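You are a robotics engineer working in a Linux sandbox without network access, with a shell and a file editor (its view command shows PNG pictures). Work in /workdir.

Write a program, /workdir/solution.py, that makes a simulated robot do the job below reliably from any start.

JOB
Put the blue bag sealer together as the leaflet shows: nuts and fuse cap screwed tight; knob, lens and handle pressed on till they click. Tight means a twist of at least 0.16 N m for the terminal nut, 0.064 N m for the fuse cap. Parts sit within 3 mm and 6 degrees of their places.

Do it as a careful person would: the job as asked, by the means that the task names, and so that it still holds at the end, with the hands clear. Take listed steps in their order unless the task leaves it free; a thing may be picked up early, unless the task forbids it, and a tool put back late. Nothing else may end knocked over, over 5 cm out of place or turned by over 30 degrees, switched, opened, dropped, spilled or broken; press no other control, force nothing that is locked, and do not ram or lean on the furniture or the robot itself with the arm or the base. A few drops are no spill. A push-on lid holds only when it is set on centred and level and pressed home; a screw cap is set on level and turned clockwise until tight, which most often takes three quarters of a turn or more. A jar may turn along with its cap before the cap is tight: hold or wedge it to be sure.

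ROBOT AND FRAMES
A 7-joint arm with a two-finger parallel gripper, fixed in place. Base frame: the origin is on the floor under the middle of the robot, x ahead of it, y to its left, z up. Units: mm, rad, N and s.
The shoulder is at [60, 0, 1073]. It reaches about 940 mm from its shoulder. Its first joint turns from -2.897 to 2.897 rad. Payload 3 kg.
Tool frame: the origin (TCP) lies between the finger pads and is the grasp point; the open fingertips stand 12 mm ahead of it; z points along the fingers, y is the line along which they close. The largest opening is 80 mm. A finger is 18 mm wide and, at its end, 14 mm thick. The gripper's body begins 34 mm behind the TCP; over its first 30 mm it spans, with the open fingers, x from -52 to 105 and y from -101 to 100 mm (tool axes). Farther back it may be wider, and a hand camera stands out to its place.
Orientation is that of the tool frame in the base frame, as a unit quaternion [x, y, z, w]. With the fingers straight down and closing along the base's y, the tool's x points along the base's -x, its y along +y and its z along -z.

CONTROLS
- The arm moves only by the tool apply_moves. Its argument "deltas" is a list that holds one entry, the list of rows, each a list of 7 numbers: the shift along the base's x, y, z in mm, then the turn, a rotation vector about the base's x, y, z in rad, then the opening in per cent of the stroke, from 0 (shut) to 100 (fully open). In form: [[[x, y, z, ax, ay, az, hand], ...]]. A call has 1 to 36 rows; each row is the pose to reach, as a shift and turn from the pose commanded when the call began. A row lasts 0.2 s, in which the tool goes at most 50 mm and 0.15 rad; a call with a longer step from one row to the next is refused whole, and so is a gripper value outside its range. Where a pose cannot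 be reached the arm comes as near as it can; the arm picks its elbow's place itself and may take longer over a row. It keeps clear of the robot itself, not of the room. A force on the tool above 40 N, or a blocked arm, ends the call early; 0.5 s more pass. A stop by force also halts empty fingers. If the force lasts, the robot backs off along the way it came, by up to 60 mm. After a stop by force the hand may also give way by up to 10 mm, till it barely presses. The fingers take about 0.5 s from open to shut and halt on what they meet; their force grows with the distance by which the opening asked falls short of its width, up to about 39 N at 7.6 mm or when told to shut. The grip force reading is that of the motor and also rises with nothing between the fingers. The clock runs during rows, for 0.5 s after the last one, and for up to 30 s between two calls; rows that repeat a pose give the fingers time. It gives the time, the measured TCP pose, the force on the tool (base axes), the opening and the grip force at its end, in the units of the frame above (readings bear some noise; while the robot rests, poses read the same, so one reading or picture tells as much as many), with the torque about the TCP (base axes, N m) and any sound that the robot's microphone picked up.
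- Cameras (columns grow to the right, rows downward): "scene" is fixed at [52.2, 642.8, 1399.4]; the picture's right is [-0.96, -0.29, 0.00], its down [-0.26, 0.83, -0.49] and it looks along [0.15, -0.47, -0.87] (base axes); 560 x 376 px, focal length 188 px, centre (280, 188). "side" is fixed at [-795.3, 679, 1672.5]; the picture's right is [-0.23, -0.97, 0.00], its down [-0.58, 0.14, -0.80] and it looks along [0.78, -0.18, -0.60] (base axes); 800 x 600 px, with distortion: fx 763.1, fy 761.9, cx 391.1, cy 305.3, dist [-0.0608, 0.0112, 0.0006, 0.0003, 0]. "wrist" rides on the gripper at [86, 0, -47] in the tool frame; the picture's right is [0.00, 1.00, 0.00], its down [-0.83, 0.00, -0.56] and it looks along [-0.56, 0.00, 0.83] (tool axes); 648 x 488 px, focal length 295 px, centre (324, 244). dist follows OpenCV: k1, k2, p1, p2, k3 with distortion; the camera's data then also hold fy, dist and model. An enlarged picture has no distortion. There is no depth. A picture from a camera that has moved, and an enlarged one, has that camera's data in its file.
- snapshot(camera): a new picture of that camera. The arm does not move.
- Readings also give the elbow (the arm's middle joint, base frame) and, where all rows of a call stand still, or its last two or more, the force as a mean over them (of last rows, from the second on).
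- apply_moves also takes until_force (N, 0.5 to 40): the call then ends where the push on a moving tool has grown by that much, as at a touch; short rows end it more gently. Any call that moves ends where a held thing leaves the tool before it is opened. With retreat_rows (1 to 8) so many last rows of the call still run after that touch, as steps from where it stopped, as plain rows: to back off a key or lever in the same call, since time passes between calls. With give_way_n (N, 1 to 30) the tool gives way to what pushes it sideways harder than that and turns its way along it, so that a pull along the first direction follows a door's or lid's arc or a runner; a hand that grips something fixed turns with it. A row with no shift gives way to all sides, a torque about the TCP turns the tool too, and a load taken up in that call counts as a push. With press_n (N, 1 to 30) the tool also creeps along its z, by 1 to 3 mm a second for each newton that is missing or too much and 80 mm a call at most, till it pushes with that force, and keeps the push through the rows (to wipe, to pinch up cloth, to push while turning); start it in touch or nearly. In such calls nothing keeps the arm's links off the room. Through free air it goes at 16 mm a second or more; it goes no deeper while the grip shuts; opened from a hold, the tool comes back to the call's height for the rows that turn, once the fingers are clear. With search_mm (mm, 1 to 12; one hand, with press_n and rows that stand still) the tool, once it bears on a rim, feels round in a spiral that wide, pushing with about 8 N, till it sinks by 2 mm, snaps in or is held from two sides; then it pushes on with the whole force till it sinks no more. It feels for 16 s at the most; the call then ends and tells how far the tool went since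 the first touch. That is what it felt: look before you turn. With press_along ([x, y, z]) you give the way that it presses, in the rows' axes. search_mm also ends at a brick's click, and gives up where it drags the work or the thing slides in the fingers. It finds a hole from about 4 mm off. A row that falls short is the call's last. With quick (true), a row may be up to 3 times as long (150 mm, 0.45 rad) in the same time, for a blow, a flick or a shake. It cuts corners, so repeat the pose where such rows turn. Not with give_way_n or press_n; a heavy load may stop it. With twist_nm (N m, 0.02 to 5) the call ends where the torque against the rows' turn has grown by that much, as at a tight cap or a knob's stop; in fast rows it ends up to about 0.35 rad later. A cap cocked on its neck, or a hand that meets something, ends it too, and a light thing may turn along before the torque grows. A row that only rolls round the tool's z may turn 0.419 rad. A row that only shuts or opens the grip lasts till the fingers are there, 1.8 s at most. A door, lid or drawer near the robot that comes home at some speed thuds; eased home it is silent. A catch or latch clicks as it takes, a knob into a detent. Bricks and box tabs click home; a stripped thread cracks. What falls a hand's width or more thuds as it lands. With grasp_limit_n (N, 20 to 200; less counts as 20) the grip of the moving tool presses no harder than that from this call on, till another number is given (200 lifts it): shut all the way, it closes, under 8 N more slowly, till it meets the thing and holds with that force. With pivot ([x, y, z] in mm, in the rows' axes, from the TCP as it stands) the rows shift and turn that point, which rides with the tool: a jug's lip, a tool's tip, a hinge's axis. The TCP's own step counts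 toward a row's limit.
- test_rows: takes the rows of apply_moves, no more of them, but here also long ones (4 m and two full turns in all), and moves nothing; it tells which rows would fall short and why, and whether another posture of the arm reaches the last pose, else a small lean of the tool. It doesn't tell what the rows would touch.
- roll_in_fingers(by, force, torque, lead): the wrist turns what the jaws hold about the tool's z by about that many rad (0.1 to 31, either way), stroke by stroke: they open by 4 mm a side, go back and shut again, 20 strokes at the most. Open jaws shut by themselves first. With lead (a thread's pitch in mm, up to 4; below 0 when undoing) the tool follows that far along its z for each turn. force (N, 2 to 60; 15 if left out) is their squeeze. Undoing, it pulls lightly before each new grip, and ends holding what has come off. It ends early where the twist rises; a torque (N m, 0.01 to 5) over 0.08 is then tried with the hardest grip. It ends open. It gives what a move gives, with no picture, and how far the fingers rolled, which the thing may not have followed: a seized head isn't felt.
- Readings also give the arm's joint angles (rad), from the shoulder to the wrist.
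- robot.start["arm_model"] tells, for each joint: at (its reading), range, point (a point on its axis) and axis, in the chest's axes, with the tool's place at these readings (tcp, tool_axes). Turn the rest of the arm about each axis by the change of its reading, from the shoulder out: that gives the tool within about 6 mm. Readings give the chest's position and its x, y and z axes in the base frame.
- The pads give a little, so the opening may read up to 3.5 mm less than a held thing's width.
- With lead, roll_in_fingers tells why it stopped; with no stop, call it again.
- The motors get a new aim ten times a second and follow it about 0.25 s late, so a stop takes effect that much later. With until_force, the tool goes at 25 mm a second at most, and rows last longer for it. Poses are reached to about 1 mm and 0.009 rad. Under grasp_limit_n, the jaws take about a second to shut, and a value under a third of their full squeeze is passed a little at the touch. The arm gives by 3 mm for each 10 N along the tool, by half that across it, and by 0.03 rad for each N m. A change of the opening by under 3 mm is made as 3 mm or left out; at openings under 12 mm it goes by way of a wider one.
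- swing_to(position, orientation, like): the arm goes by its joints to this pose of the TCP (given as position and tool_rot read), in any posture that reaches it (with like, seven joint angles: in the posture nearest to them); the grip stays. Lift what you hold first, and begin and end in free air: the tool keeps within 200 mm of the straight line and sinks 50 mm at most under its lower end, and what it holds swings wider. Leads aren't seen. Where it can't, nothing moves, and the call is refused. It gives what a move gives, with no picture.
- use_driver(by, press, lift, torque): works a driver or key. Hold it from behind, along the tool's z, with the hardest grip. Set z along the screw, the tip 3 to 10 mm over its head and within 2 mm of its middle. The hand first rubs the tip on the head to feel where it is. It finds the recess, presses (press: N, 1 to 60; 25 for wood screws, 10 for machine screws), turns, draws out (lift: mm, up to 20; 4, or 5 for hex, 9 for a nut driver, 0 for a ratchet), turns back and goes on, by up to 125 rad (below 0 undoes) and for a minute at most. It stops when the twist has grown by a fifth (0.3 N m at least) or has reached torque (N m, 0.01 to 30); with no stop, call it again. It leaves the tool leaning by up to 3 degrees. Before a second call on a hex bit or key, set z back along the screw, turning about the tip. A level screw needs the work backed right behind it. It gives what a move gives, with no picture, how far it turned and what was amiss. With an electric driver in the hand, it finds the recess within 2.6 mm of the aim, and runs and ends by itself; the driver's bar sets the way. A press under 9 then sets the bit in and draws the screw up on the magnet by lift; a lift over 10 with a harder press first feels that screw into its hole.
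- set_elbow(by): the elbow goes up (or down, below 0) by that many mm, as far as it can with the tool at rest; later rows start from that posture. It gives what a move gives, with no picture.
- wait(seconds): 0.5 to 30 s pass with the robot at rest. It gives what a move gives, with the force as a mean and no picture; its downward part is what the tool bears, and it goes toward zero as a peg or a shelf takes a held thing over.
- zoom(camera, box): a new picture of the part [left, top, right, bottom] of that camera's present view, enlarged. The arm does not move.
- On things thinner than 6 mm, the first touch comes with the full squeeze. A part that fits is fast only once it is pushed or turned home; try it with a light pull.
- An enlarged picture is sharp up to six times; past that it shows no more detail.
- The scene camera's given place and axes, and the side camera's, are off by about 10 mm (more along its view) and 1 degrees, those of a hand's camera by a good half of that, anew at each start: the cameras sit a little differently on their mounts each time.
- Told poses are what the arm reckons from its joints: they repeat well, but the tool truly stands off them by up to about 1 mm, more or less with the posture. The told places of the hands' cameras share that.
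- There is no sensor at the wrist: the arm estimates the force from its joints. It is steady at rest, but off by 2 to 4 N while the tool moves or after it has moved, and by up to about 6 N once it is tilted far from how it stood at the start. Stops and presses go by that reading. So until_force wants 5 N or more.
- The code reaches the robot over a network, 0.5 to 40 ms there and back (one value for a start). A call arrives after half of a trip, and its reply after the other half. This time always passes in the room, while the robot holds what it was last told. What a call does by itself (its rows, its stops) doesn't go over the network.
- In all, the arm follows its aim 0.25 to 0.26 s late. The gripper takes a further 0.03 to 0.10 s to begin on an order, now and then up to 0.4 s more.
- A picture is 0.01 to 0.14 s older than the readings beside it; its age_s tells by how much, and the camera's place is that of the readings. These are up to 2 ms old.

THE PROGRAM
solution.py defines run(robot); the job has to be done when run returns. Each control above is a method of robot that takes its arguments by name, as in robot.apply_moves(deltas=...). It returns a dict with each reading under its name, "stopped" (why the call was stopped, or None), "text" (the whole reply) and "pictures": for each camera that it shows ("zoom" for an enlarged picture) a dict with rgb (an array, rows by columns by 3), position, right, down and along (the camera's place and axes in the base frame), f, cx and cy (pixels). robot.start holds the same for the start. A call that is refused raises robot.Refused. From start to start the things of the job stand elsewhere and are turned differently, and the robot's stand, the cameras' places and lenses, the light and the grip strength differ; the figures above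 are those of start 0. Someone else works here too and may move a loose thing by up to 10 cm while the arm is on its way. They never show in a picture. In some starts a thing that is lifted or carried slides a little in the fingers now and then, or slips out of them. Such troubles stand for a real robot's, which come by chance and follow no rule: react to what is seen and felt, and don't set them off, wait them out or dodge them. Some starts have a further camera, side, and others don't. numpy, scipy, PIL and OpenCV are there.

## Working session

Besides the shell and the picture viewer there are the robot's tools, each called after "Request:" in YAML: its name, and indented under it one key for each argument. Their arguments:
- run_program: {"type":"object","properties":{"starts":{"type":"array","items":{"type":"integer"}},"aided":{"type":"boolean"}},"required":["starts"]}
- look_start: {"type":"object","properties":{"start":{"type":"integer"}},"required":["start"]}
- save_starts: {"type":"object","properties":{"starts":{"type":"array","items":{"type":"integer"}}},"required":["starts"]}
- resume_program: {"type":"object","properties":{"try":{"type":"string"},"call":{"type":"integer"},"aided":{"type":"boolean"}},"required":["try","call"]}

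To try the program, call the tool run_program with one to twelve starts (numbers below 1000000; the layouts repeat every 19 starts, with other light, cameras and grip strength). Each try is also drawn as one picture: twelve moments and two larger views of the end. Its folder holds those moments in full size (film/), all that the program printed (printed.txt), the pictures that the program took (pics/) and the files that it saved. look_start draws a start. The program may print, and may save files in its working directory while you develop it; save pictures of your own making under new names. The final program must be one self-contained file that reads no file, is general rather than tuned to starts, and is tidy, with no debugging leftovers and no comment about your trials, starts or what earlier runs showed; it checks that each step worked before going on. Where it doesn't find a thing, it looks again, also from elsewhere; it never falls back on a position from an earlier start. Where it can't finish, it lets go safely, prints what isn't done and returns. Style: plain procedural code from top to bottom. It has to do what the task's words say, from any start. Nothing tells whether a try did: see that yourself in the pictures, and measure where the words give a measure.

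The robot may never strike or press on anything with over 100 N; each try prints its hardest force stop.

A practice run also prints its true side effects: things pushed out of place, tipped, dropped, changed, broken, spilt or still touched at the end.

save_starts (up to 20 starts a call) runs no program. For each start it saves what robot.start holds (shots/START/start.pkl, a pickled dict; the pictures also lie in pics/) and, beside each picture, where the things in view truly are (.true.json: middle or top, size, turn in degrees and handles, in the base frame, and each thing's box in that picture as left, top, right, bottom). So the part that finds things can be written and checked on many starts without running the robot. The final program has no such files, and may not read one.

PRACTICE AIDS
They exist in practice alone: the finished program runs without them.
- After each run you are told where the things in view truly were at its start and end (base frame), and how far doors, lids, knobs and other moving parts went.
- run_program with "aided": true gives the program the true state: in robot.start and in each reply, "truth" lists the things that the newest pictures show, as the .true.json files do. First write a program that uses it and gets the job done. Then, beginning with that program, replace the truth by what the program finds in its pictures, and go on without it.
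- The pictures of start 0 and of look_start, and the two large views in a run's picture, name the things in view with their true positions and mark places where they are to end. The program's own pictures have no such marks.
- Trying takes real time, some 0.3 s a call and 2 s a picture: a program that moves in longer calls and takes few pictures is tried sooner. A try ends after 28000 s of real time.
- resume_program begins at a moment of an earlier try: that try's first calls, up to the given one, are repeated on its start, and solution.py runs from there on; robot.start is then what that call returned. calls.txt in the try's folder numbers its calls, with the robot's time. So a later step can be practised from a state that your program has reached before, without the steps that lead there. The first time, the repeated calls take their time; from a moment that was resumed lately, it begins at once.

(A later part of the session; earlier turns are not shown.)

```bash
cd /workdir && cat src/55_grips.py src/50_survey.py
```

```text
# ---------------------------------------------------------------- choosing a grip

# How each part is gripped: its width there, the TCP's place in its frame, how far the fingertips then reach down
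# its sides, and the places along it between which the grip may shift.
GRIPS = {
    "bar": (22, (30, 0, 14), 6, (-90, 90)), "element": (6, (30, 0, 8.3), 4.7, (-90, 90)),
    "cover": (28.4, (30, 0, 10), 11.7, (-80, 80)), "rail": (13, (30, 0, 16), 5, (-70, 70)),
    "arm": (36, (20, 0, 31), 15, (10, 30)), "nut": (23, (0, 0, 15.5), 9.5, None), "fuse": (6.2, (0, 0, 32), 12, None),
    "cap": (23.3, (0, 0, 22), 14, None), "knob": (25, (0, 0, 15), 12, None), "lens": (17, (0, 0, 15), 10, None),
    "pin": (16, (0, -3, 3), 9, None), "handle": (46, (0, 0, 17), 11, None),
}
ROOM, CLASH = 10.0, 60.0
PIVOT = pose((0, 0, 7))
LEANS, PITCHES = (0, -0.08, -0.16, -0.24, 0.12, 0.24), (-0.53, -0.3, 0, 0.3, 0.6, 0.9)
ROLLS = {roll: pose(turn=(roll, 0, 0)) for roll in (0, -0.12, 0.12, -0.22, 0.22, -0.32, 0.32)}
ATTITUDES = np.array([hand_pose((0, 0, 0), 0, pitch) @ pose(turn=(roll, 0, 0))
                      for pitch, roll in grid_of(np.arange(-16, 25), np.arange(-28, 29)) * 0.05])
HEADROOM = np.array([-lowest_point(attitude, 30) for attitude in ATTITUDES])


def slant_of(name, up):
    """How far a part is from lying as it does in the sealer, given the vertical in its own frame."""
    if name == "pin":
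        return np.arcsin(np.clip(np.abs(up[..., 1]), 0, 1))
    return np.arccos(np.clip(np.abs(up[..., 2]) if name in REVERSIBLE else up[..., 2], -1, 1))


def upside_down(part):
    """Whether it is the cover on its back, from where the hand alone can't turn it far enough."""
    return part["name"] == "cover" and part["pose"][2, 2] < -0.7


def symmetries(name):
    """The motions after which a part is the same."""
    turns = [level_pose((0, 0, 0), turn) for turn in np.arange(0, 6.2, PERIODS[name] or np.pi / 12)]
    return turns + [flipped(name, T) for T in turns if name in REVERSIBLE]


def pinches(name):
    """The places to pinch a part: a cost, the hand's pose in the part's frame, the width and the fingertips' reach."""
    width, place, overlap, span = GRIPS[name]
    if span:
        return [(0.05 * abs(along - place[0]) + cost, hand_pose((along, 0, place[2]), heading), width, overlap)
                for along in np.arange(span[0], span[1] + 1, 10)
                for cost, heading in ((0, np.pi), (20, 0))[:1 + (name == "arm")]]
    if name == "pin":
        return [(0, hand_pose(place, np.pi / 2), width, overlap), (8, hand_pose(place, -np.pi / 2), width, overlap)]
    if name == "handle":
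        return [(0, hand_pose(place, 0), width, overlap), (5, hand_pose(place, np.pi / 2), 72, overlap)]
    return [(0.4 * lower, hand_pose(place - lower * UP, 0), width, overlap + lower)
            for lower in ((0, 5, 10) if name == "fuse" else (0,))]


def side_pinches(name):
    """Further places to pinch a part that has to be tipped over."""
    width, _, overlap, span = GRIPS[name]
    if name == "pin":
        return [(0, pose(turn=(-np.pi / 2, 0, 0)) @ hand_pose((0, 0, 62), heading), 6, 10) for heading in (1.57, -1.57)]
    if name == "element":
        return [(abs(along) - 110, hand_pose((along, 0, 8.3), 0), 16, overlap) for along in (-122, -116, -110, 110, 116, 122)]
    if not span:
        return []
    low, high = 15 * (name == "arm"), FACES[name][1]
    sides = [(np.pi / 2, width, high - low), (-np.pi / 2, width, high - low), (np.pi, high - low, width)]
    return [(0.05 * abs(along), pose((along, 0, (low + high) / 2), (turn, 0, 0))
             @ hand_pose((0, 0, depth / 2 + FINGERTIP - min(overlap, 8)), heading), across, min(overlap, 8))
            for along in np.arange(-span[1], span[1] + 1, 20) for turn, depth, across in sides for heading in (0, np.pi)]


def pinch_variants(name, overlap, leans):
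    """Ways to lean and shift the hand on a pinch: a cost, the lean, the change of pose and how deep the pads bite."""
    contact, variants = np.outer(np.arange(FINGERTIP - overlap, 20), UP), []
    lifts = np.arange(0, 5 if name == "arm" else 11, 1 if name in ("fuse", "lens") else 2)
    for lean, lift, aside in grid_of(leans, lifts, (0,) if PERIODS[name] else (0, -3, 3)):
        change = PIVOT @ pose(turn=(0, lean, 0)) @ inverse(PIVOT) @ pose((aside, 0, -lift))
        x, _, z = apply(inverse(change), contact).T
        variants.append((1.5 * lift + 0.8 * abs(aside), lean, change, np.minimum(9 - np.abs(x), FINGERTIP - z).max()))
    return [variant for variant in variants if variant[3] > 1.4]


def grip_choices(job, part, places, most_lean, most_roll, price):
    """The ways to grip the part, the cheapest first: a cost, the hand's pose in the part's frame, the part's pose in the
    hand once the fingers have shut and squared it, its width and the hand's roll. Price tells the cost of the latter pose."""
    name, usual, choices = part["name"], yaw_of(job["case"]) + np.pi / 2 + 0.4, []
    for cost, pinch, width, overlap in places:
        for same in symmetries(name):
            hand = part["pose"] @ same @ pinch
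            plumb = np.arctan2(-hand[2, 0], -hand[2, 2])
            leans = [lean for lean in np.r_[LEANS, wrap(plumb + np.array(PITCHES))]
                     if abs(lean) <= most_lean and -0.6 < wrap(lean - plumb) < 1 and abs(hand[2, 1]) < 0.6]
            for extra, lean, change, bite in pinch_variants(name, overlap, leans):
                held = inverse(pinch @ change)
                extra += cost + price(held) + 1.5 * abs(wrap(heading_of(hand) - usual)) + 4 * abs(wrap(lean - plumb))
                choices += [(extra + 35 * abs(roll) + 4 * max(0, 4 - bite + abs(roll) * width / 2),
                             same @ pinch @ change @ rolled, held, width, roll) for roll, rolled in ROLLS.items()
                            if not roll or abs(roll) <= most_roll and abs(lean) < 0.3 and bite - abs(roll) * width / 2 > 2]
    return sorted(choices, key=lambda choice: choice[0])


def best_attitude(name, held, slant):
    """The cost of letting a part go so that it comes to lie better than at that slant, and the hand's attitude for it."""
    tipping = np.arctan2(*np.ptp(BODIES[name][:, 1:], axis=0))
    limit = (tipping if slant < np.pi - tipping else np.pi - tipping) - 0.15
    ups = ATTITUDES[:, 2, :3] @ held[:3, :3]
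    slants = slant_of(name, ups)
    costs = 25 * slants + 200 * (slants > limit) + HEADROOM + 300 * np.abs(ups[:, 0]) * (name in LONG)
    return costs.min(), ATTITUDES[costs.argmin()]


def seat_for(job, part, held):
    """The part's seat, turned in the way that suits the hand best among those that fit."""
    seat = job["case"] @ part["seat"]
    period = PERIODS[part["name"]]
    turn = wrap(yaw_of(job["case"]) + part["heading"] + part["swing"] - heading_of(seat @ inverse(held)))
    return seat @ pose(turn=(0, 0, period * np.round(turn / period) if period else turn))


def crowding(job, hand, width, points):
    """The cost of the hand coming close to things; it is high where it would touch them."""
    opening = min(STROKE, width + ROOM)
    if not within_reach(hand) or lowest_point(hand, opening) < job["case"][2, 3] + 0.3:
        return np.inf
    gap = clearance(hand, opening, points, width - 4)
    return 2 * max(0.0, 3 - gap) + CLASH * (gap < 0.3)


def crowding_at_seat(job, part, held, width, points):
    """The cost of the hand coming close to things at the seat, and the swing from its usual heading that helps most."""
    costs = []
    for swing in np.arange(-4, 5) * np.pi / 6 if held[2, 2] > -0.9 and not PERIODS[part["name"]] else [0.0]:
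        hand = raised(seat_for(job, dict(part, swing=swing), held) @ inverse(held), stop_distance(part, held) + 0.5)
        depth = np.clip(-0.2 - clearance(hand, width + 6, points, width - 4), 0, 4) if within_reach(hand) else np.inf
        costs.append((20 * depth + abs(swing), swing))
    return min(costs)


def choose_grip(job, part):
    """The best way to grip the part: the hand's pose in the part's frame ("hand"), the part's pose in the hand ("held"),
    its width, the most that the fingers may read on it ("widest"), whether the hand stays clear of other things,
    whether the part can go straight to its seat or has to be set down first, and the swing at the seat.
    None if the hand can't get at the part."""
    name, points, best = part["name"], obstacles(job, part), {"cost": np.inf}
    here, there = (around(points, T[:3, 3], 215 if name in LONG else 170) for T in (part["pose"], job["case"] @ part["seat"]))
    slant, free_lean = slant_of(name, part["pose"][2, :3]), 0.3 if name in (*LONG, "pin") else np.pi
    limits = {"arm": (0.1, 0.0), "fuse": (1.25, 0.12)}.get(name, (min(free_lean, 0.5), 0.12))
    detour = 20 + 8 * part["set_downs"]
    plans = [(True, pinches(name), *limits, lambda held: 22 * np.arccos(-held[2, 2])),
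             (False, pinches(name) + side_pinches(name), free_lean, 1, lambda held: detour + best_attitude(name, held, slant)[0])]
    if upside_down(part):
        ends = [place for place in side_pinches(name) if abs(place[1][0, 3]) > 70]
        plans = [(False, ends, 1.0, 0.0, lambda held: 90 + unit(apply(held, MIDDLES[name])) @ (30, 0, -30))]
    for direct, *plan in plans:
        for cost, hand, held, width, roll in grip_choices(job, part, *plan) if best["cost"] > 35 else []:
            if cost > best["cost"]:
                break
            crowd = crowding(job, part["pose"] @ hand, width, here)
            extra, swing = crowding_at_seat(job, part, held, width, there) if direct and cost + crowd < best["cost"] else (0, 0.0)
            if cost + crowd + extra < best["cost"]:
                best = {"cost": cost + crowd + extra, "hand": hand, "held": held, "width": width, "clear": crowd < CLASH,
                        "widest": width + 0.6 + 0.5 * width * abs(roll), "direct": direct, "swing": swing}
    return best if "hand" in best else None


def plain_holds(name, T, heading):
    """A few upright poses of the hand on a part that lies at T, each with the part's width."""
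    if PERIODS[name] and slant_of(name, T[2, :3]) < 0.3:
        return [(raised(T @ pinch, 4 if name == "pin" else 2), width) for _, pinch, width, _ in pinches(name)]
    return [(hand_pose(apply(T, MIDDLES[name]) + FINGERTIP * UP, turn) @ pose((aside, 0, 0)), GRIPS[name][0])
            for turn, aside in grid_of(heading + np.arange(0, 6.2, np.pi / 4), (-3, 3))]


def ways_out(job, part, points):
    """The ways to shift a part to where the fingers can get round it: a cost, a frame under the part with its x
    that way, and the shift."""
    name, middle = part["name"], apply(part["pose"], MIDDLES[part["name"]])
    body, ways = apply(part["pose"], BODIES[name]), []
    for heading in yaw_of(part["pose"] if name in LONG else job["case"]) + np.arange(0, 6.2, np.pi / 24):
        frame = level_pose((*middle[:2], body[:, 2].min()), heading)
        own, (x, y, z) = apply(inverse(frame), body), apply(inverse(frame), points).T
        in_the_way = (x > 0) & (np.abs(y) < own[:, 1].max() - 1.5) & (z > 2) & (z < max(6, own[:, 2].max()))
        shift = frame[:3, 0] * min(45.0, x[in_the_way].min(initial=999.0) - own[:, 0].max() - 15)
        if shift @ frame[:3, 0] > 15 and apply(inverse(job["counter"]), middle + shift)[1] > -175:
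            after = min(crowding(job, *hold, points) for hold in plain_holds(name, shifted(part["pose"], shift), heading))
            room = np.hypot(x - np.linalg.norm(shift), y)[z > 2].min(initial=60.0)
            ways += [(after - 0.1 * room, frame, shift)] if after < CLASH else []
    return ways


def behind(own):
    """Poses of the shut fingers that push a part along x, each with a cost and its distance from the part."""
    return [(0.2 * abs(aside) + 5 * abs(pitch), hand_pose((own[:, 0].min() - 13, aside, FINGERTIP + 3), turn, pitch), 4)
            for aside, turn, pitch in grid_of((0, -8, 8), (0, np.pi), (0, -0.15, 0.15, -0.3, 0.3))]


def on_top(own):
    """Like poses that draw a part along by pressing on its top."""
    top = own[own[:, 2] > own[:, 2].max() - 1.5]
    return [(0.2 * np.hypot(x, y), hand_pose(top.mean(axis=0) + (x, y, FINGERTIP - 2), turn), 0)
            for x, y, turn in grid_of(np.linspace(-1, 1, 5) * (0.3 * np.ptp(top[:, 0]) + 3), (-6, 0, 6), np.arange(8) * np.pi / 4)]


def choose_shove(job, part):
    """The best way to move a part out of a tight place with the shut fingers: the hand's pose to begin with,
    its distance from the part, and the part's shift. None if there is no such way."""
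    body = apply(part["pose"], BODIES[part["name"]])
    points = around(obstacles(job, part), body.mean(axis=0), 220)
    ways, choices = sorted(ways_out(job, part, points), key=lambda way: way[0])[:12], []
    for touches in (behind, on_top):
        for cost, frame, shift in ways if not choices else []:
            for extra, touch, slack in touches(apply(inverse(frame), body)):
                hand = frame @ touch
                gap = min(clearance(shifted(hand, share * shift), 0, points) for share in (0, 0.5, 1))
                if gap > 0.5 - 2 * (touches is on_top) and within_reach(hand):
                    choices.append((cost + extra - 2 * min(gap, 3) + abs(wrist_angle(hand)), hand, slack, shift))
    return min(choices, key=lambda choice: choice[0])[1:] if choices else None


# ---------------------------------------------------------------- surveying the counter

SURE = 0.42

# Spots in the case's frame to look at, each with the hand's turn and pitch and the camera's distance.
OVERVIEW = [(340, -80, 0.0, 0.3, 270), (280, -70, 0.9, 0.1, 290), (90, 40, 1.5, 0.3, 330), (60, -80, -0.7, 0.2, 290),
            (-20, -70, 0.0, 0.0, 290), (-150, 10, 1.5, 0.3, 330), (-370, -70, 1.0, 0.25, 290), (-320, -70, 0.0, 0.2, 290)]

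# Where in the case's frame things are looked for first, how high they lie, and how far they may be turned.
STRIP_TRAY = (((-560, -240), (-170, 120)), 12, 0.3)
FRONT = (((-250, -240), (250, -50)), 0, 0.5)
KNOB_TRAY = (((140, -240), (520, 120)), 3, np.pi)
HOMES = {"bar": STRIP_TRAY, "element": STRIP_TRAY, "cover": STRIP_TRAY, "rail": STRIP_TRAY, "arm": FRONT,
         "nut": KNOB_TRAY, "stand": KNOB_TRAY, "fuse": KNOB_TRAY, "cap": KNOB_TRAY, "knob": KNOB_TRAY,
         "lens": KNOB_TRAY, "handle": KNOB_TRAY, "pin": (KNOB_TRAY[0], 18, 0.5),
         "tray": (KNOB_TRAY[0], 0, 0.5), "rack": (STRIP_TRAY[0], 0, 0.3)}


def named(job, name):
    return next(thing for thing in job["things"] if thing["name"] == name)


def find_case(job):
    """Sweeps the camera round the robot until it sees the case; returns the views taken."""
    first = azimuth_of(tool_pose(job)[:3, 3])
    way = 0.35 if first < 0.45 else -0.35
    views, points = [], np.zeros((0, 3))
    for step in (0, 1, 2, 3, 4, 1.5, -1, -2, -3):
        azimuth = np.clip(first + step * way, -2.5, 2.5)
        move(job, hand_pose(SHOULDER + (380 * np.cos(azimuth), 380 * np.sin(azimuth), -30), azimuth))
        views.append(take_view(job))
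        if len(views) < 2:
            continue
        job["mount"] = mount_by_fingers(views, job["told_mount"])
        set_mount(views, job["mount"])
        points = np.vstack([points, matched_points(*views[-2:])])
        height = counter_height(points)
        if height is None:
            continue
        frame = level_pose((*SHOULDER[:2], height), azimuth - np.pi / 2)
        T, sure = find("case", views[-3:], frame, ((-600, 200), (600, 900)), np.pi / 2)
        if sure > 0.55:
            job["case"] = T
            return views
    raise Trouble("the sealer's case is not in sight")


def look_at(job, x, y, z, turn, pitch, distance):
    """A view of a spot in the case's frame, from the front turned by that much."""
    target, heading = apply(job["case"], (x, y, z)), yaw_of(job["case"]) + np.pi / 2 + turn
    for extra in (0.0, 0.15, 0.3, -0.15, -0.3):
        T = viewpoint(job, target, heading, pitch + extra, distance)
        if within_reach(T):
            break
    travel(job, clear_height(job, T, STROKE, obstacles(job, None)))
    return take_view(job)


def look_over_counter(job, spots):
    """Takes views of the spots, beginning at the nearer end of their row."""
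    here = apply(inverse(job["case"]), tool_pose(job)[:3, 3])
    if abs(spots[0][0] - here[0]) > abs(spots[-1][0] - here[0]):
        spots = spots[::-1]
    return [look_at(job, x, y, 0, *rest) for x, y, *rest in spots]


def spot_loose_things(job, views):
    """Looks for everything that is not fitted yet where it usually lies; the fuse stands in its stand."""
    loose = [thing for thing in job["things"] if not thing["done"]]
    for thing in loose:
        thing["pose"] = None
    for thing in loose:
        area, height, turn_range = HOMES[thing["name"]]
        doubts = [(place, 0.12) for place in thing["missed"]]
        doubts += [(T[:3, 3], 1.0) for name, T in other_things(job, thing) if name == thing["name"]]
        if thing["name"] == "fuse" and thing["last"] is None and named(job, "stand")["pose"] is not None:
            thing["pose"] = named(job, "stand")["pose"].copy()
            continue
        T, sure = find(thing["name"], views, raised(job["case"], height), area, turn_range, doubts)
        thing["pose"] = T if sure > SURE else None


def survey(job):
    """Finds the case, settles the camera's mount and the counter's height, and finds the loose parts."""
    high_views = find_case(job)
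    views = look_over_counter(job, OVERVIEW)
    matches = counter_matches(views, job["case"], np.array([-600, -240]), (560, 80))
    if len(matches) > 40:
        job["mount"], job["case"][2, 3] = mount_by_counter(views, matches, job["mount"], job["case"][2, 3])
    set_mount(views + high_views, job["mount"])
    job["case"], _ = pin_down("case", job["case"], facing(views, job["case"], 3), (6, 6, 0), 0.02)
    marks = [matched_points(a, b) for a, b in zip(high_views + views, (high_views + views)[1:])]
    job["backdrop"] = apply(job["case"], backdrop_points(apply(inverse(job["case"]), np.vstack(marks))))
    job["overview"], job["counter"] = views, job["case"].copy()
    spot_loose_things(job, views)


def fitted_shapes(job):
    return [(SHAPES[part["name"]], part["pose"]) for part in job["parts"] if part["done"]]


def set_case(job, T):
    """Gives the case, and the parts that are fitted to it, a new pose."""
    for part in job["parts"]:
        if part["done"]:
            part["pose"] = T @ inverse(job["case"]) @ part["pose"]
    job["case"] = T


def see_case(job, view, others=()):
    """Corrects the pose of the case, which slides easily; returns whether it shows in the view."""
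    shape, screens = SHAPES["case"], fitted_shapes(job) + list(others)
    turns = np.outer(np.linspace(-0.06, 0.06, 13), (0, 0, 1))
    T, share = fit_near_or_far(shape, job["case"], scan(shape, job["case"], [view], (12, 12, 0), 1.5, turns, screens),
                               view, (1, 1, 0.5, 0.0005, 0.0005, 0.003), screens)
    if share > 0.44:
        set_case(job, T)
    return share > 0.44


def look_for_case(job):
    """Finds the case again after it has been moved."""
    for turn in (0.0, 0.5):
        views = look_over_counter(job, [(60, -40, turn - 0.6, 0.2, 320), (-40, -40, turn + 0.3, 0.1, 320)])
        T, sure = find("case", views, job["case"], ((-330, -250), (330, 250)), np.pi / 2)
        if sure > 0.4:
            set_case(job, T)
            return
    raise Trouble("the sealer's case is not in sight")


def look_again(job):
    """Takes the views of the first survey once more, beginning at the nearer end of their row."""
    views, here = [], tool_pose(job)[:3, 3]
    first, last = (np.linalg.norm(job["overview"][end]["tool"][:3, 3] - here) for end in (0, -1))
    for before in job["overview"][::1 if first < last else -1]:
        travel(job, before["tool"])
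        views.append(take_view(job))
    return views


def hunt_round(job, part, views, spot, radius):
    """The best pose for the part within the radius of a spot in the case's frame, and how sure that is."""
    others = [(name, T) for name, T in other_things(job, part)
              if len(around(apply(inverse(job["case"]) @ T, BODIES[name]), spot, radius + face_size(part["name"]) + 40))]
    points = np.vstack([job["backdrop"] + 10 * HIGHEST * UP] + [apply(T, BODIES[name]) for name, T in others])
    return hunt(part["name"], views, job["case"], points, [(SHAPES[name], T) for name, T in others], spot[:2], radius,
                [(place, 0.12) for place in part["missed"]])


def look_round(job, spot, distance):
    """Three views of a spot in the case's frame, from different sides."""
    views = [look_at(job, *spot, turn, pitch, distance) for turn, pitch in ((1.1, 0.3), (0.2, 0.1), (-0.8, 0.35))]
    if np.hypot(*spot[:2]) < 200 and distance > 250:
        see_case(job, views[1])
    return views


def confirm(job, part, T, sure):
    """Looks closely at what may be the part, to tell how it lies; returns whether it is the part."""
    if sure < 0.6 * SURE:
        return False
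    spot = apply(inverse(job["case"]) @ T, MIDDLES[part["name"]])
    views = look_round(job, spot, 190 + 0.5 * face_size(part["name"]))
    T, sure = hunt_round(job, part, views, spot, 12 + 0.15 * face_size(part["name"]))
    if sure > SURE:
        part["pose"] = T
    else:
        part["missed"].append(T[:3, 3])
    return sure > SURE


def look_for(job, part):
    """Looks for a part that is not where it was thought to be: round where it last was, then all over the counter."""
    job["opening"] = 100.0
    if part["last"] is not None:
        spot = apply(inverse(job["case"]), part["last"]) * (1, 1, 0)
        views = look_round(job, spot, 340)
        for radius in (70, 170, 170):
            if confirm(job, part, *hunt_round(job, part, views, spot, radius)):
                return
    for turn in (0.0, -0.5):
        views = look_over_counter(job, [(x, y, own + turn, *rest) for x, y, own, *rest in OVERVIEW]) if turn else look_again(job)
        if not see_case(job, facing(views, job["case"], 1)[0]):
            look_for_case(job)
        spot_loose_things(job, views)
        if part["pose"] is not None:
            return
        found = [hunt_round(job, part, facing(views, job["case"] @ pose(spot), 3), spot, 170)
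                 for spot in grid_of(np.arange(-480, 481, 240), (-130, 80), [0])]
        if any(confirm(job, part, *candidate) for candidate in sorted(found, key=lambda candidate: -candidate[1])[:3]):
            return
    raise Trouble(f"the {part['label']} is not in sight")
```

```bash
cd /workdir && cat src/30_shapes.py src/34_finding.py src/36_hunting.py
```

```text
# ---------------------------------------------------------------- the sealer's parts
# The case's frame: x from the hinge to the free end, y from the controls to the back, z up from the counter.
# Every part has its origin in the middle of its underside; the hinge pin in the middle of its head.

STROKE = 80.0
DECK = 60.0
STRIP_Y = 12.0
STUD_X = (-75.0, 145.0)
STRIP_X = 35.0
RAIL_Y = (STRIP_Y + 21.5, STRIP_Y - 21.5)
CONTROL_Y = -36.0
FUSE_X, TIMER_X, LAMP_X = -60.0, 35.0, 115.0
HINGE_X, HINGE_Z = -138.0, 96.0
TAB_X = 110.0
RIM = 13.0


def case_shape():
    shape = block((-165, -52.5, 5), (165, 52.5, DECK + 0.2), 4.2)
    for x in STUD_X:
        shape += rod((x, STRIP_Y, DECK), 2.8, 20, bevel=(0.8, 0.8))
    for x in (STRIP_X - 60, STRIP_X + 60):
        for y in RAIL_Y:
            shape += rod((x, y, DECK), 1.95, 12.1, bevel=(0.8, 0.8))
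    shape += rod((FUSE_X, CONTROL_Y, DECK + 0.2), 7.5, 18) + ring((FUSE_X, CONTROL_Y, DECK + 18.2), 4.5)
    shape += ring((TIMER_X, CONTROL_Y, DECK + 2.2), 7) + rod((TIMER_X, CONTROL_Y, DECK + 2.2), 2.9, 10.9, bevel=(0.8, 0.8))
    shape += ring((LAMP_X, CONTROL_Y, DECK + 1.1), 9.1) + rod((LAMP_X, CONTROL_Y, DECK + 1.1), 4, 8.8, bevel=(1, 1))
    for y in (STRIP_Y - 22.7, STRIP_Y + 18.9):
        shape += block((HINGE_X - 19.9, y, DECK + 0.2), (HINGE_X + 19.9, y + 3.8, 110))
        shape += ring((HINGE_X, y, HINGE_Z), 3.75, 1)
    return shape + solid_box((HINGE_X - 18, STRIP_Y - 19, DECK), (HINGE_X + 18, STRIP_Y + 19, 82))


def drilled_strip(length, width, height, pitch, bore):
    return (block((-length / 2, -width / 2, 0), (length / 2, width / 2, height))
            + ring((-pitch / 2, 0, height), bore / 2) + ring((pitch / 2, 0, height), bore / 2))


def element_shape():
    shape = block((-102, -3, 0), (102, 3, 1))
    for x in (-110, 110):
        shape += block((x - 8, -8, 0), (x + 8, 8, 1)) + ring((x, 0, 1), 3.5)
    return shape


def cover_shape():
    shape = solid_box((-95, -14.2, 8.6), (95, 14.2, 9.7))
    for side in (-1, 1):
        profile = [(0, 9.7), (14.2 * side, 9.7), (14.2 * side, 0), (12.1 * side, 0), (12.1 * side, 8.6), (0, 8.6)]
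        shape += solid_box((-95, 13.15 * side - 1.05, 0), (95, 13.15 * side + 1.05, 9.7))
        for corner in profile[1:-1]:
            shape += line((-95, *corner), (95, *corner))
        for first, second in zip(profile, profile[1:]):
            shape += line((-95, *first), (-95, *second)) + line((95, *first), (95, *second))
    return shape


def arm_shape():
    return (block((-149.8, -17.9, 0), (-126.2, 17.9, 35)) + block((-126.2, -18, 15), (150, 18, 35), 2.3)
            + ring((HINGE_X, -17.9, 25), 3.6, 1) + ring((HINGE_X, 17.9, 25), 3.6, 1)
            + block((TAB_X - 12, -6, 35), (TAB_X + 12, 6, 43.7)) + block((TAB_X - 10.6, -4.6, 42), (TAB_X + 10.6, 4.6, 45))
            + solid_box((-57, -5.5, 0), (126, 5.5, 15)))


def pin_shape():
    return ring((0, -7.5, 0), 6.5, 1) + rod((0, -5.2, 0), 8, 12.7, 1) + rod((0, 7.5, 0), 3, 56, 1, bevel=(1.6, 3.7))


def tray_shape(half_length):
    shape = solid_box((-half_length, -115, 3), (half_length, 115, 4))
    for side in (-1, 1):
        shape += line((side * (half_length - 0.4), -105, RIM), (side * (half_length - 0.4), 105, RIM))
        shape += line((10 - half_length, side * 114.8, RIM), (half_length - 10, side * 114.8, RIM))
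        shape += solid_box((side * (half_length - 1.5) - 1.5, -115, 4), (side * (half_length - 1.5) + 1.5, 115, RIM))
        shape += solid_box((-half_length, side * 113.5 - 1.5, 4), (half_length, side * 113.5 + 1.5, RIM))
    return shape


SHAPES = {
    "case": case_shape(),
    "bar": drilled_strip(240, 22, 8, 220, 7.2),
    "element": element_shape(),
    "nut": rod((0, 0, 3), 11.55, 10) + ring((0, 0, 13), 3.3) + rod((0, 0, 0), 7, 3) + ring((0, 0, 0), 3.3),
    "cover": cover_shape(),
    "rail": drilled_strip(159.8, 13, 9, 120, 5.6),
    "fuse": rod((0, 0, 0), 3.1, 32, bevel=(0.5, 0.5)) + ring((0, 0, 26.3), 3.1) + ring((0, 0, 5.7), 3.1),
    "cap": rod((0, 0, 0), 11.65, 26.9, bevel=(1.15, 2.5)) + ring((0, 0, 0), 8.2),
    "knob": rod((0, 0, 0), 12.5, 17, bevel=(1.5, 5)) + ring((0, 0, 0), 3.4),
    "lens": rod((0, 0, 0), 8.5, 13.2, bevel=(1.0, 3.5)) + solid_rod((0, 0, 0), 5, 14.8) + ring((0, 0, 0), 4.4),
    "arm": arm_shape(),
    "pin": pin_shape(),
    "handle": block((-36.1, -23, 0), (36.1, 23, 14.2)) + block((-36.1, -23.2, 9), (36.1, 23.2, 19.4), 5),
    "tray": tray_shape(105),
    "rack": tray_shape(140) + solid_box((-54, -100, 4), (-46, 100, 12)) + solid_box((46, -100, 4), (54, 100, 12)),
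    "stand": block((-9.7, -9.7, 0), (9.7, 9.7, 12.5), 0.8),
}

BODIES = {name: surface_points(shape) for name, shape in SHAPES.items()}
MIDDLES = {name: (body.min(axis=0) + body.max(axis=0)) / 2 for name, body in BODIES.items()}
REVERSIBLE = ("bar", "element", "rail", "fuse")
LONG = ("bar", "element", "cover", "rail", "arm")

# The turn about its upright after which a thing looks the same; 0 for round things.
PERIODS = {"case": 2 * np.pi, "arm": 2 * np.pi, "pin": 2 * np.pi, "stand": np.pi / 2,
           "bar": np.pi, "element": np.pi, "cover": np.pi, "rail": np.pi, "handle": np.pi,
           "tray": np.pi, "rack": np.pi, "nut": 0, "fuse": 0, "cap": 0, "knob": 0, "lens": 0}

# Colours against the picture's grey, as the middle and spread of log green, log red/green and log blue/green.
COLOURS = {
    "blue": ((0.1, -0.35, 0.35), (0.8, 0.2, 0.17)),
    "pale": ((0.8, 0.0, 0.03), (0.5, 0.13, 0.17)),
    "steel": ((0.5, 0.0, 0.03), (0.9, 0.13, 0.17)),
    "grey": ((0.2, -0.03, 0.05), (0.5, 0.12, 0.12)),
    "black": ((-0.7, -0.03, 0.06), (0.5, 0.14, 0.14)),
    "tan": ((0.4, 0.24, -0.32), (0.7, 0.12, 0.14)),
    "copper": ((-0.2, 0.5, -0.48), (0.9, 0.16, 0.2)),
    "brass": ((0.2, 0.25, -1.0), (0.9, 0.18, 0.35)),
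    "red": ((-0.8, 1.4, 0.0), (0.9, 0.5, 0.35)),
}

# What a thing shows from above: colour, height, and patches (x, y, half length, half width, corner radius).
FACES = {
    "case": ("blue", DECK, [(0, 0, 165, 52, 4)]),
    "bar": ("pale", 8, [(0, 0, 120, 11, 1)]),
    "element": ("copper", 1, [(-110, 0, 8, 8, 1), (110, 0, 8, 8, 1)]),
    "nut": ("brass", 13, [(0, 0, 11.5, 11.5, 11.5)]),
    "cover": ("tan", 9.7, [(0, 0, 95, 14, 1)]),
    "rail": ("pale", 9, [(0, 0, 80, 6.5, 1)]),
    "fuse": ("steel", 32, [(0, 0, 3.1, 3.1, 3.1)]),
    "cap": ("black", 26, [(0, 0, 11.5, 11.5, 11.5)]),
    "knob": ("pale", 16, [(0, 0, 12, 12, 12)]),
    "lens": ("red", 11, [(0, 0, 8.5, 8.5, 8.5)]),
    "arm": ("blue", 35, [(0, 0, 150, 18, 2)]),
    "pin": ("black", 0, [(0, 0, 8, 7.5, 2)]),
    "handle": ("black", 16, [(0, 0, 36, 23, 2)]),
    "tray": ("grey", RIM, [(0, 0, 104.6, 114.8, 12)]),
    "rack": ("grey", RIM, [(0, 0, 139.6, 114.8, 12)]),
    "stand": ("tan", 12.5, [(0, 0, 9.7, 9.7, 1)]),
}


def pad_edges(width):
    shape = []
    for side in (-1, 1):
        inner, rear, joint, outer = (side * (width / 2 + depth) for depth in (1.5, 8.4, 9.33, 14.15))
        shape += line((9, joint, -5), (9, joint, 6)) + line((9, inner, -5.86), (9, joint, -5.86))
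        shape += line((9, inner, 9.47), (9, outer, 9.47))
        shape += line((8, rear, -5.86), (-8, rear, -5.67)) + line((-9, inner, -5.67), (-9, rear, -5.67))
    return shape


def finger_shape(width):
    shape = []
    for side in (-1, 1):
        for inner, outer, half, back, front in ((0.3, 14.5, 9.8, -7, 11.5), (5, 20, 11, -20, -6), (10, 30, 12, -45, -16)):
            y = sorted((side * (width / 2 + inner), side * (width / 2 + outer)))
            shape += solid_box((-half, y[0], back), (half, y[1], front))
    return shape


def free_of_fingers(view):
    """A mask of the picture that leaves the fingers out."""
    mask = np.full(view["rgb"].shape[:2], 255, np.uint8)
    fingers, tool = view["screens"][0]
    for _, low, high in fingers:
        corners = grid_of(*np.c_[low - 2, high + 2])
        cv2.fillConvexPoly(mask, cv2.convexHull(project(view, apply(tool, corners)).astype(np.int32)), 0)
    return mask



# ---------------------------------------------------------------- finding a thing in pictures

PLAN_CELL = 1.5


def likeness(colours, name):
    middle, spread = COLOURS[FACES[name][0]]
    return np.exp(-0.5 * (((colours - np.float32(middle)) / np.float32(spread)) ** 2).sum(axis=-1))


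def face_mask(name, turn):
    """The thing's top face drawn on a grid of plan cells round its origin, and that grid."""
    patches = FACES[name][2]
    reach = int(max(np.hypot(abs(x) + a, abs(y) + b) for x, y, a, b, _ in patches) / PLAN_CELL) + 3
    grid = np.dstack(np.meshgrid(*[np.arange(-reach, reach + 1) * PLAN_CELL] * 2))
    turned = grid @ level_pose((0, 0, 0), turn)[:2, :2]
    outside = [np.linalg.norm(np.maximum(np.abs(turned - (x, y)) - (a - corner, b - corner), 0), axis=2) - corner
               for x, y, a, b, corner in patches]
    return np.clip(0.5 - np.min(outside, axis=0) / PLAN_CELL, 0, 1).astype(np.float32), grid


def face_size(name):
    return max(np.hypot(abs(x) + a, abs(y) + b) for x, y, a, b, _ in FACES[name][2])


def likely_poses(name, views, frame, area, turn_range, count):
    """Level poses on the frame's x-y plane where both the colour and the outline of the top face show."""
    total, weight = 0.0, 1e-3
    for view in views:
        plans = [plan_view(view, frame @ pose((0, 0, FACES[name][1])), *area, PLAN_CELL, layer)
                 for layer in ("colours", "tones")]
        shown = plans[0][1][..., None].astype(np.float32)
        total = total + shown * np.dstack([likeness(plans[0][0], name), edge_field(plans[1][0], 1.2)])
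        weight = weight + shown
    layers = cv2.split(total / weight)
    step = min(0.3, 6.0 / face_size(name))
    limit = min(turn_range, PERIODS[name] / 2, np.pi / 2) if name != "pin" else 0.0
    turns = np.linspace(-limit, limit, 2 * int(np.ceil(limit / step)) + 1)
    scores = []
    for turn in turns:
        mask = face_mask(name, turn)[0]
        dy, dx = np.gradient(cv2.GaussianBlur(mask, (0, 0), 0.7))
        rim = (dx ** 2 + dy ** 2).sum()
        colour, straight, slanted = (cv2.filter2D(layer, -1, kernel, borderType=cv2.BORDER_CONSTANT) for layer, kernel
                                     in zip(layers, (mask / mask.sum(), (dx ** 2 - dy ** 2) / rim, 2 * dx * dy / rim)))
        scores.append(colour * np.maximum(straight + slanted, 0))
    best, chosen, poses = np.max(scores, axis=0), np.argmax(scores, axis=0), []
    for _ in range(count):
        _, score, _, (column, row) = cv2.minMaxLoc(best)
        if score < 0.01:
            break
        poses.append(frame @ level_pose((*(area[0] + PLAN_CELL * np.array([column, row])), 0), turns[chosen[row, column]]))
        cv2.circle(best, (column, row), int(12 / PLAN_CELL), 0, -1)
    return poses


def inner_points(name, count):
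    """About so many points inside the thing, where it has its colour."""
    mask, grid = face_mask(name, 0.0)
    points = grid[mask > 0.99]
    points = points[np.random.default_rng(0).permutation(len(points))[:count]]
    return np.c_[points, np.full(len(points), 0.7 * FACES[name][1])]


def colour_share(name, T, views):
    """How well the thing has its colour, in the view that shows this best; glare on metal counts for some."""
    points, shares = apply(T, inner_points(name, 300)), [0.0]
    for view in views:
        pixels = project(view, points)
        shown = in_picture(view, pixels) & (sample(view["free"], pixels) > 254)
        if shown.mean() > 0.25:
            glare = (sample(view["rgb"], pixels[shown])[:, 0] > 240) * (name in ("element", "nut"))
            shares.append(float(np.maximum(likeness(sample(view["colours"], pixels[shown]), name), 0.2 * glare).mean()))
    return max(shares)


def facing(views, T, count):
    """The views that have the thing nearest to their middle."""
    def off_axis(view):
        local = apply(inverse(view["camera"]), T[:3, 3])
        return np.arctan2(np.linalg.norm(local[:2]), local[2])
    return sorted(views, key=off_axis)[:count]


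def flipped(name, T):
    return T @ pose(2 * MIDDLES[name], (np.pi, 0, 0))


def righted(name, T):
    """The same pose, told with the thing's upright as near to the vertical as its symmetry allows."""
    if name in REVERSIBLE and T[2, 2] < -0.3:
        T = flipped(name, T)
    if name == "pin":
        return T @ pose(turn=(0, np.arctan2(T[2, 0], T[2, 2]), 0))
    if not PERIODS[name] and abs(T[2, 2]) < 0.999:
        return T @ pose(turn=(0, 0, np.arctan2(T[2, 1], T[2, 0])))
    return T


def telling_turns(name):
    """For each of the thing's axes, whether a turn about it shows."""
    return np.array([True, name != "pin", PERIODS[name] > 0])


def pin_down(name, guess, views, span=(6, 6, 4), turn_range=0.03, screens=()):
    """The pose of a thing that lies near the guess, and how sure that is (0 to 1).
    One view tells little about height, and the trays' rims tell nothing; there it is left as it is."""
    plumb, rise = np.abs(guess[2, :3]), len(views) > 1 and name not in ("tray", "rack")
    slack = np.where(plumb > 0.9, 0.03, 0.001) if plumb.max() > 0.9998 else np.full(3, 0.05)
    count = int(np.ceil(turn_range * np.abs(BODIES[name]).max() / 3)) * telling_turns(name)[plumb.argmax()]
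    turns = np.outer(np.arange(-count, count + 1) * turn_range / max(count, 1), UP)
    frame = level_pose(guess[:3, 3], yaw_of(guess))
    T = scan(SHAPES[name], guess, views, np.multiply(span, (1, 1, rise)), 2.0, turns, screens, frame)
    T, share = fit(SHAPES[name], T, views, (*np.where(plumb > 0.9, 3 * rise, 3), *slack * telling_turns(name)),
                   screens=screens, ends=6.0 if name in LONG else 0.0)
    return righted(name, T), share * min(1.0, colour_share(name, T, views) / 0.2)


def find(name, views, frame, area, turn_range, doubts=()):
    """The best pose for the thing on the frame's x-y plane, and how sure that is.
    Each doubt is a place and the amount by which a find there counts less."""
    best = (None, 0.0)
    for guess in likely_poses(name, views, frame, area, turn_range, 5 + len(doubts) // 2):
        if name == "pin":
            found = [pin_down(name, guess, facing(views, guess, 3), (4, 4, 4), turn_range)]
        else:
            flips = (0, np.pi) if PERIODS[name] > np.pi else (0,)
            found = [pin_down(name, guess @ pose(turn=(0, 0, flip)), facing(views, guess, 3),
                              turn_range=min(0.15, 3 / face_size(name))) for flip in flips]
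        for T, sure in found:
            sure -= sum(doubt for place, doubt in doubts if np.linalg.norm(T[:2, 3] - place[:2]) < 12)
            best = (T, sure) if sure > best[1] else best
    return best


# ---------------------------------------------------------------- finding a part that may lie any way up

MAP_CELL = 3.0
MAP_LOW, MAP_HIGH = np.array([-800.0, -450.0]), np.array([800.0, 350.0])

# How high and how far back a part can lie, in the case's frame.
HIGHEST, FARTHEST = 125.0, 150.0

# The ways a part can come to rest: its turn, and after how many half turns about the vertical it looks the same.
FLAT, ON_SIDE, ON_BACK, ON_END = (0, 0, 0), (np.pi / 2, 0, 0), (np.pi, 0, 0), (0, np.pi / 2, 0)
ROUND_RESTS = [(FLAT, 0), (ON_END, 2), (ON_BACK, 0)]
RESTS = {
    "bar": [(FLAT, 1), (ON_SIDE, 1)], "rail": [(FLAT, 1), (ON_SIDE, 1)], "element": [(FLAT, 1)],
    "cover": [(FLAT, 1), (ON_SIDE, 2), (ON_BACK, 1)], "fuse": [(FLAT, 0), (ON_END, 1)],
    "nut": ROUND_RESTS, "cap": ROUND_RESTS, "knob": ROUND_RESTS, "lens": ROUND_RESTS,
    "arm": [(FLAT, 2), (ON_SIDE, 2), ((-np.pi / 2, 0, 0), 2)], "pin": [((0, 0, -np.pi / 2), 2), (ON_SIDE, 0)],
    "handle": [(FLAT, 1), (ON_SIDE, 2), (ON_BACK, 1), (ON_END, 2)],
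}


def height_map(points, radius):
    """The greatest height of the points (in the case's frame) within the radius of each cell."""
    points = points[((points[:, :2] > MAP_LOW) & (points[:, :2] < MAP_HIGH)).all(axis=1)]
    columns, rows = np.round((points[:, :2] - MAP_LOW) / MAP_CELL).astype(int).T
    heights = np.zeros(((MAP_HIGH - MAP_LOW) / MAP_CELL).astype(int)[::-1] + 2, np.float32)
    np.maximum.at(heights, (rows, columns), points[:, 2])
    size = 2 * max(1, round(radius / MAP_CELL)) + 1
    return cv2.dilate(heights, cv2.getStructuringElement(cv2.MORPH_ELLIPSE, (size, size)))


def height_at(heights, spots):
    return sample(heights, np.round((spots - MAP_LOW) / MAP_CELL))


def resting_poses(name, rest, yaw, spots, heights):
    """The part's poses with its middle over each of the spots, as it lies on the two highest things under it."""
    body = apply(pose(turn=rest), BODIES[name] - MIDDLES[name])
    half = body[:, 0].max()
    stations = np.linspace(4 - half, half - 4, 2 * int(np.ceil(half / 10))) * (half > 15)
    underside = [body[np.abs(body[:, 0] - station) < 5 + 10 * (half < 15), 2].min() for station in stations]
    needed = height_at(heights, spots[:, None] + np.outer(stations, (np.cos(yaw), np.sin(yaw)))) - underside
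    left, right = grid_of(*np.split(np.arange(len(stations)), 2)).T
    slopes = (needed[:, right] - needed[:, left]) / np.maximum(stations[right] - stations[left], 1)
    levels = needed[:, left] - slopes * stations[left]
    slope = np.take_along_axis(slopes, levels.argmax(axis=1)[:, None], axis=1)
    poses = np.tile(np.eye(4), (len(spots), 1, 1))
    pitched = Rotation.from_rotvec(-np.arctan(slope) * (0, 1, 0)).as_matrix()
    poses[:, :3, :3] = level_pose((0, 0, 0), yaw)[:3, :3] @ pitched @ pose(turn=rest)[:3, :3]
    poses[:, :3, 3] = np.c_[spots, levels.max(axis=1)] - poses[:, :3, :3] @ MIDDLES[name]
    return poses


def rough_scores(name, poses, views, fields, inner):
    """How well each of many like poses has edges where the part has its outline, and its colour inside."""
    edges, colour, weight = 0.0, 0.0, 0.5
    for view, (field, likely) in zip(views, fields):
        eye = apply(inverse(poses[len(poses) // 2]), view["camera"][:3, 3])
        points, ways, _ = outline(SHAPES[name], eye, 3.0)
        shown = np.flatnonzero(~hidden(SHAPES[name], points, eye, -0.12))
        shown = shown[np.linspace(0, len(shown) - 1, min(len(shown), 40)).astype(int)]
        local = (inverse(view["camera"]) @ poses).astype(np.float32).transpose(1, 0, 2).reshape(-1, 4)
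        points = np.c_[np.vstack([points[shown], inner]), np.ones(len(shown) + len(inner))]
        x, y, z = (local @ np.float32(points.T)).reshape(4, len(poses), -1)[:3]
        dx, dy, dz = (local[:, :3] @ np.float32(ways[shown].T)).reshape(4, len(poses), -1)[:3]
        x, y, count = x / np.maximum(z, 1), y / np.maximum(z, 1), len(shown)
        dx, dy = dx - x[:, :count] * dz, dy - y[:, :count] * dz
        columns, rows = (np.float32(view["f"]) * ray + np.float32(centre) for ray, centre in zip((x, y), view["centre"]))
        found = cv2.remap(field, columns[:, :count], rows[:, :count], cv2.INTER_NEAREST)
        along = (found[..., 0] * (dy * dy - dx * dx) - 2 * found[..., 1] * dx * dy) / (dx * dx + dy * dy + 1e-3)
        edges, weight = edges + along.mean(axis=1), weight + found[..., 2].mean(axis=1)
        colour = colour + cv2.remap(likely, columns[:, count:], rows[:, count:], cv2.INTER_NEAREST).mean(axis=1)
    return edges / weight * np.clip(colour / weight / 0.3, 0.1, 1.0)


def likely_rests(name, views, frame, points, centre, radius):
    """The resting poses round the centre (in the frame) that suit the views best, each of them different."""
    cell, inner, found, fields = 4.0 if name in LONG else 2.5, inner_points(name, 12), [], []
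    for view in views:
        scale = view["f"] / np.linalg.norm(view["camera"][:3, 3] - apply(frame, (*centre, 0)))
        field = np.dstack([edge_field(view["tones"], max(1.0, 0.6 * cell * scale)), np.ones_like(view["free"])])
        free = np.float32(view["free"] > 0)
        fields.append((np.float32(field) * free[..., None], likeness(view["colours"], name) * free))
    for rest, period in RESTS[name]:
        half, width, _ = apply(pose(turn=rest), BODIES[name] - MIDDLES[name]).max(axis=0)
        heights = height_map(apply(inverse(frame), points), 3 if name in ("element", "pin") else min(half, width) - 4)
        along, across = (step * np.arange(-(radius // step), radius // step + 1) for step in (max(cell, half / 12), cell))
        grid = grid_of(along, across)
        grid = grid[np.hypot(*grid.T) <= radius]
        for yaw in np.arange(0, period * np.pi + 1e-6, min(0.3, cell / half)):
            poses = resting_poses(name, rest, yaw, centre + grid @ level_pose((0, 0, 0), -yaw)[:2, :2], heights)
            poses = frame @ poses[(poses[:, 1, 3] < FARTHEST) & (poses[:, 2, 3] < HIGHEST) & (np.abs(poses[:, 2, 0]) < 0.5 + abs(rest[1]))]
            scores = rough_scores(name, poses, views, fields, inner) if len(poses) else np.zeros(0)
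            found += [(scores[best], poses[best], rest) for best in np.argsort(-scores)[:3 if period else 30]]
    chosen = []
    for _, T, rest in sorted(found, key=lambda candidate: -candidate[0]):
        middle = apply(T, MIDDLES[name])
        alike = [other for other, its_rest in chosen if its_rest == rest
                 and np.linalg.norm(apply(other, MIDDLES[name]) - middle) < (25 if name in LONG else 8)]
        if all((T[:3, :3] * other[:3, :3]).sum() < 2.9 for other in alike) and len(alike) < 3 and len(chosen) < 16:
            chosen.append((T, rest))
    return [T for T, _ in chosen]


def overlap_share(name, T, others):
    """How much of the part would lie inside the other things (pairs of shape and pose)."""
    inside = np.zeros(1, bool)
    for shape, place in others:
        points = apply(inverse(place) @ T, inner_points(name, 60))
        inside = inside | hidden(shape, points, points + 1e-3, -0.3)
    return inside.mean()


def credit(name, T, views, others):
    """How much a find's score counts: less if it is mostly hidden. A black part's edges are faint, but it has to look dark."""
    shown, whole = (sum(len(seen_edges(view, SHAPES[name], T, 3.0, screens)["points"]) for view in views) for screens in (others, ()))
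    lightest = max(np.median(sample(view["colours"], project(view, apply(T, inner_points(name, 100))))[:, 0]) for view in views)
    return min(1.0, 2 * shown / max(whole, 1)) * (np.clip(-lightest / 0.25, 0.4, 1.3) if FACES[name][0] == "black" else 1.0)


def settle(name, guess, views, screens):
    """Like pin_down, for a part that may be propped up on something."""
    T, sure = pin_down(name, guess, views, (4, 4, 4), 0.04 if name in LONG else 0.15, screens)
    pitch, roll = (0.03, 0.2) if name in LONG else (0.25, 0.25)
    tilts = grid_of(roll * np.arange(-2, 3), pitch * np.arange(-2, 3), [0])
    frame = level_pose(apply(T, MIDDLES[name]), yaw_of(guess) if abs(guess[2, 0]) < 0.9 else 0)
    propped = scan(SHAPES[name], T, views, (4, 4, 6), 2.0, tilts, screens, frame)
    propped, better = pin_down(name, propped, views, (0, 0, 0), 0.0, screens)
    return (propped, better - 0.06) if better - 0.06 > sure else (T, sure)


def way_up(name, T, views, screens):
    """The pose of a part that seems upright, turned over if the faint edges of a nut's collar or the cover's lips show on top."""
    if name not in ("nut", "cover") or T[2, 2] < 0.8:
        return T
    (_, upright), (over, share) = (pin_down(name, guess, views, (4, 4, 8), 0.0, screens) for guess in (T, flipped(name, T)))
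    return over if share > upright - 0.21 and share > SURE else T


def hunt(name, views, frame, points, others, centre, radius, doubts=()):
    """The best pose for the part round the centre, lying on the points and clear of the others; and how sure that is."""
    found = []
    for guess in likely_rests(name, views, frame, points, centre, radius):
        found.append(pin_down(name, guess, views, (4, 4, 4), 0.04 if name in LONG else 0.15, others))

    def merit(candidate):
        T, sure = candidate
        sunk = max(0.0, frame[2, 3] - 3 - apply(T, BODIES[name])[:, 2].min())
        doubted = sum(doubt for place, doubt in doubts if np.linalg.norm(T[:2, 3] - place[:2]) < 12)
        return T, sure * credit(name, T, views, others) - overlap_share(name, T, others) - 0.05 * sunk - doubted

    found = sorted(map(merit, found), key=lambda candidate: -candidate[1])[:4]
    found += [merit(settle(name, T, views, others)) for T, _ in found]
    T, sure = max(found, key=lambda candidate: candidate[1], default=(frame, 0.0))
    return way_up(name, T, views, others), sure
```

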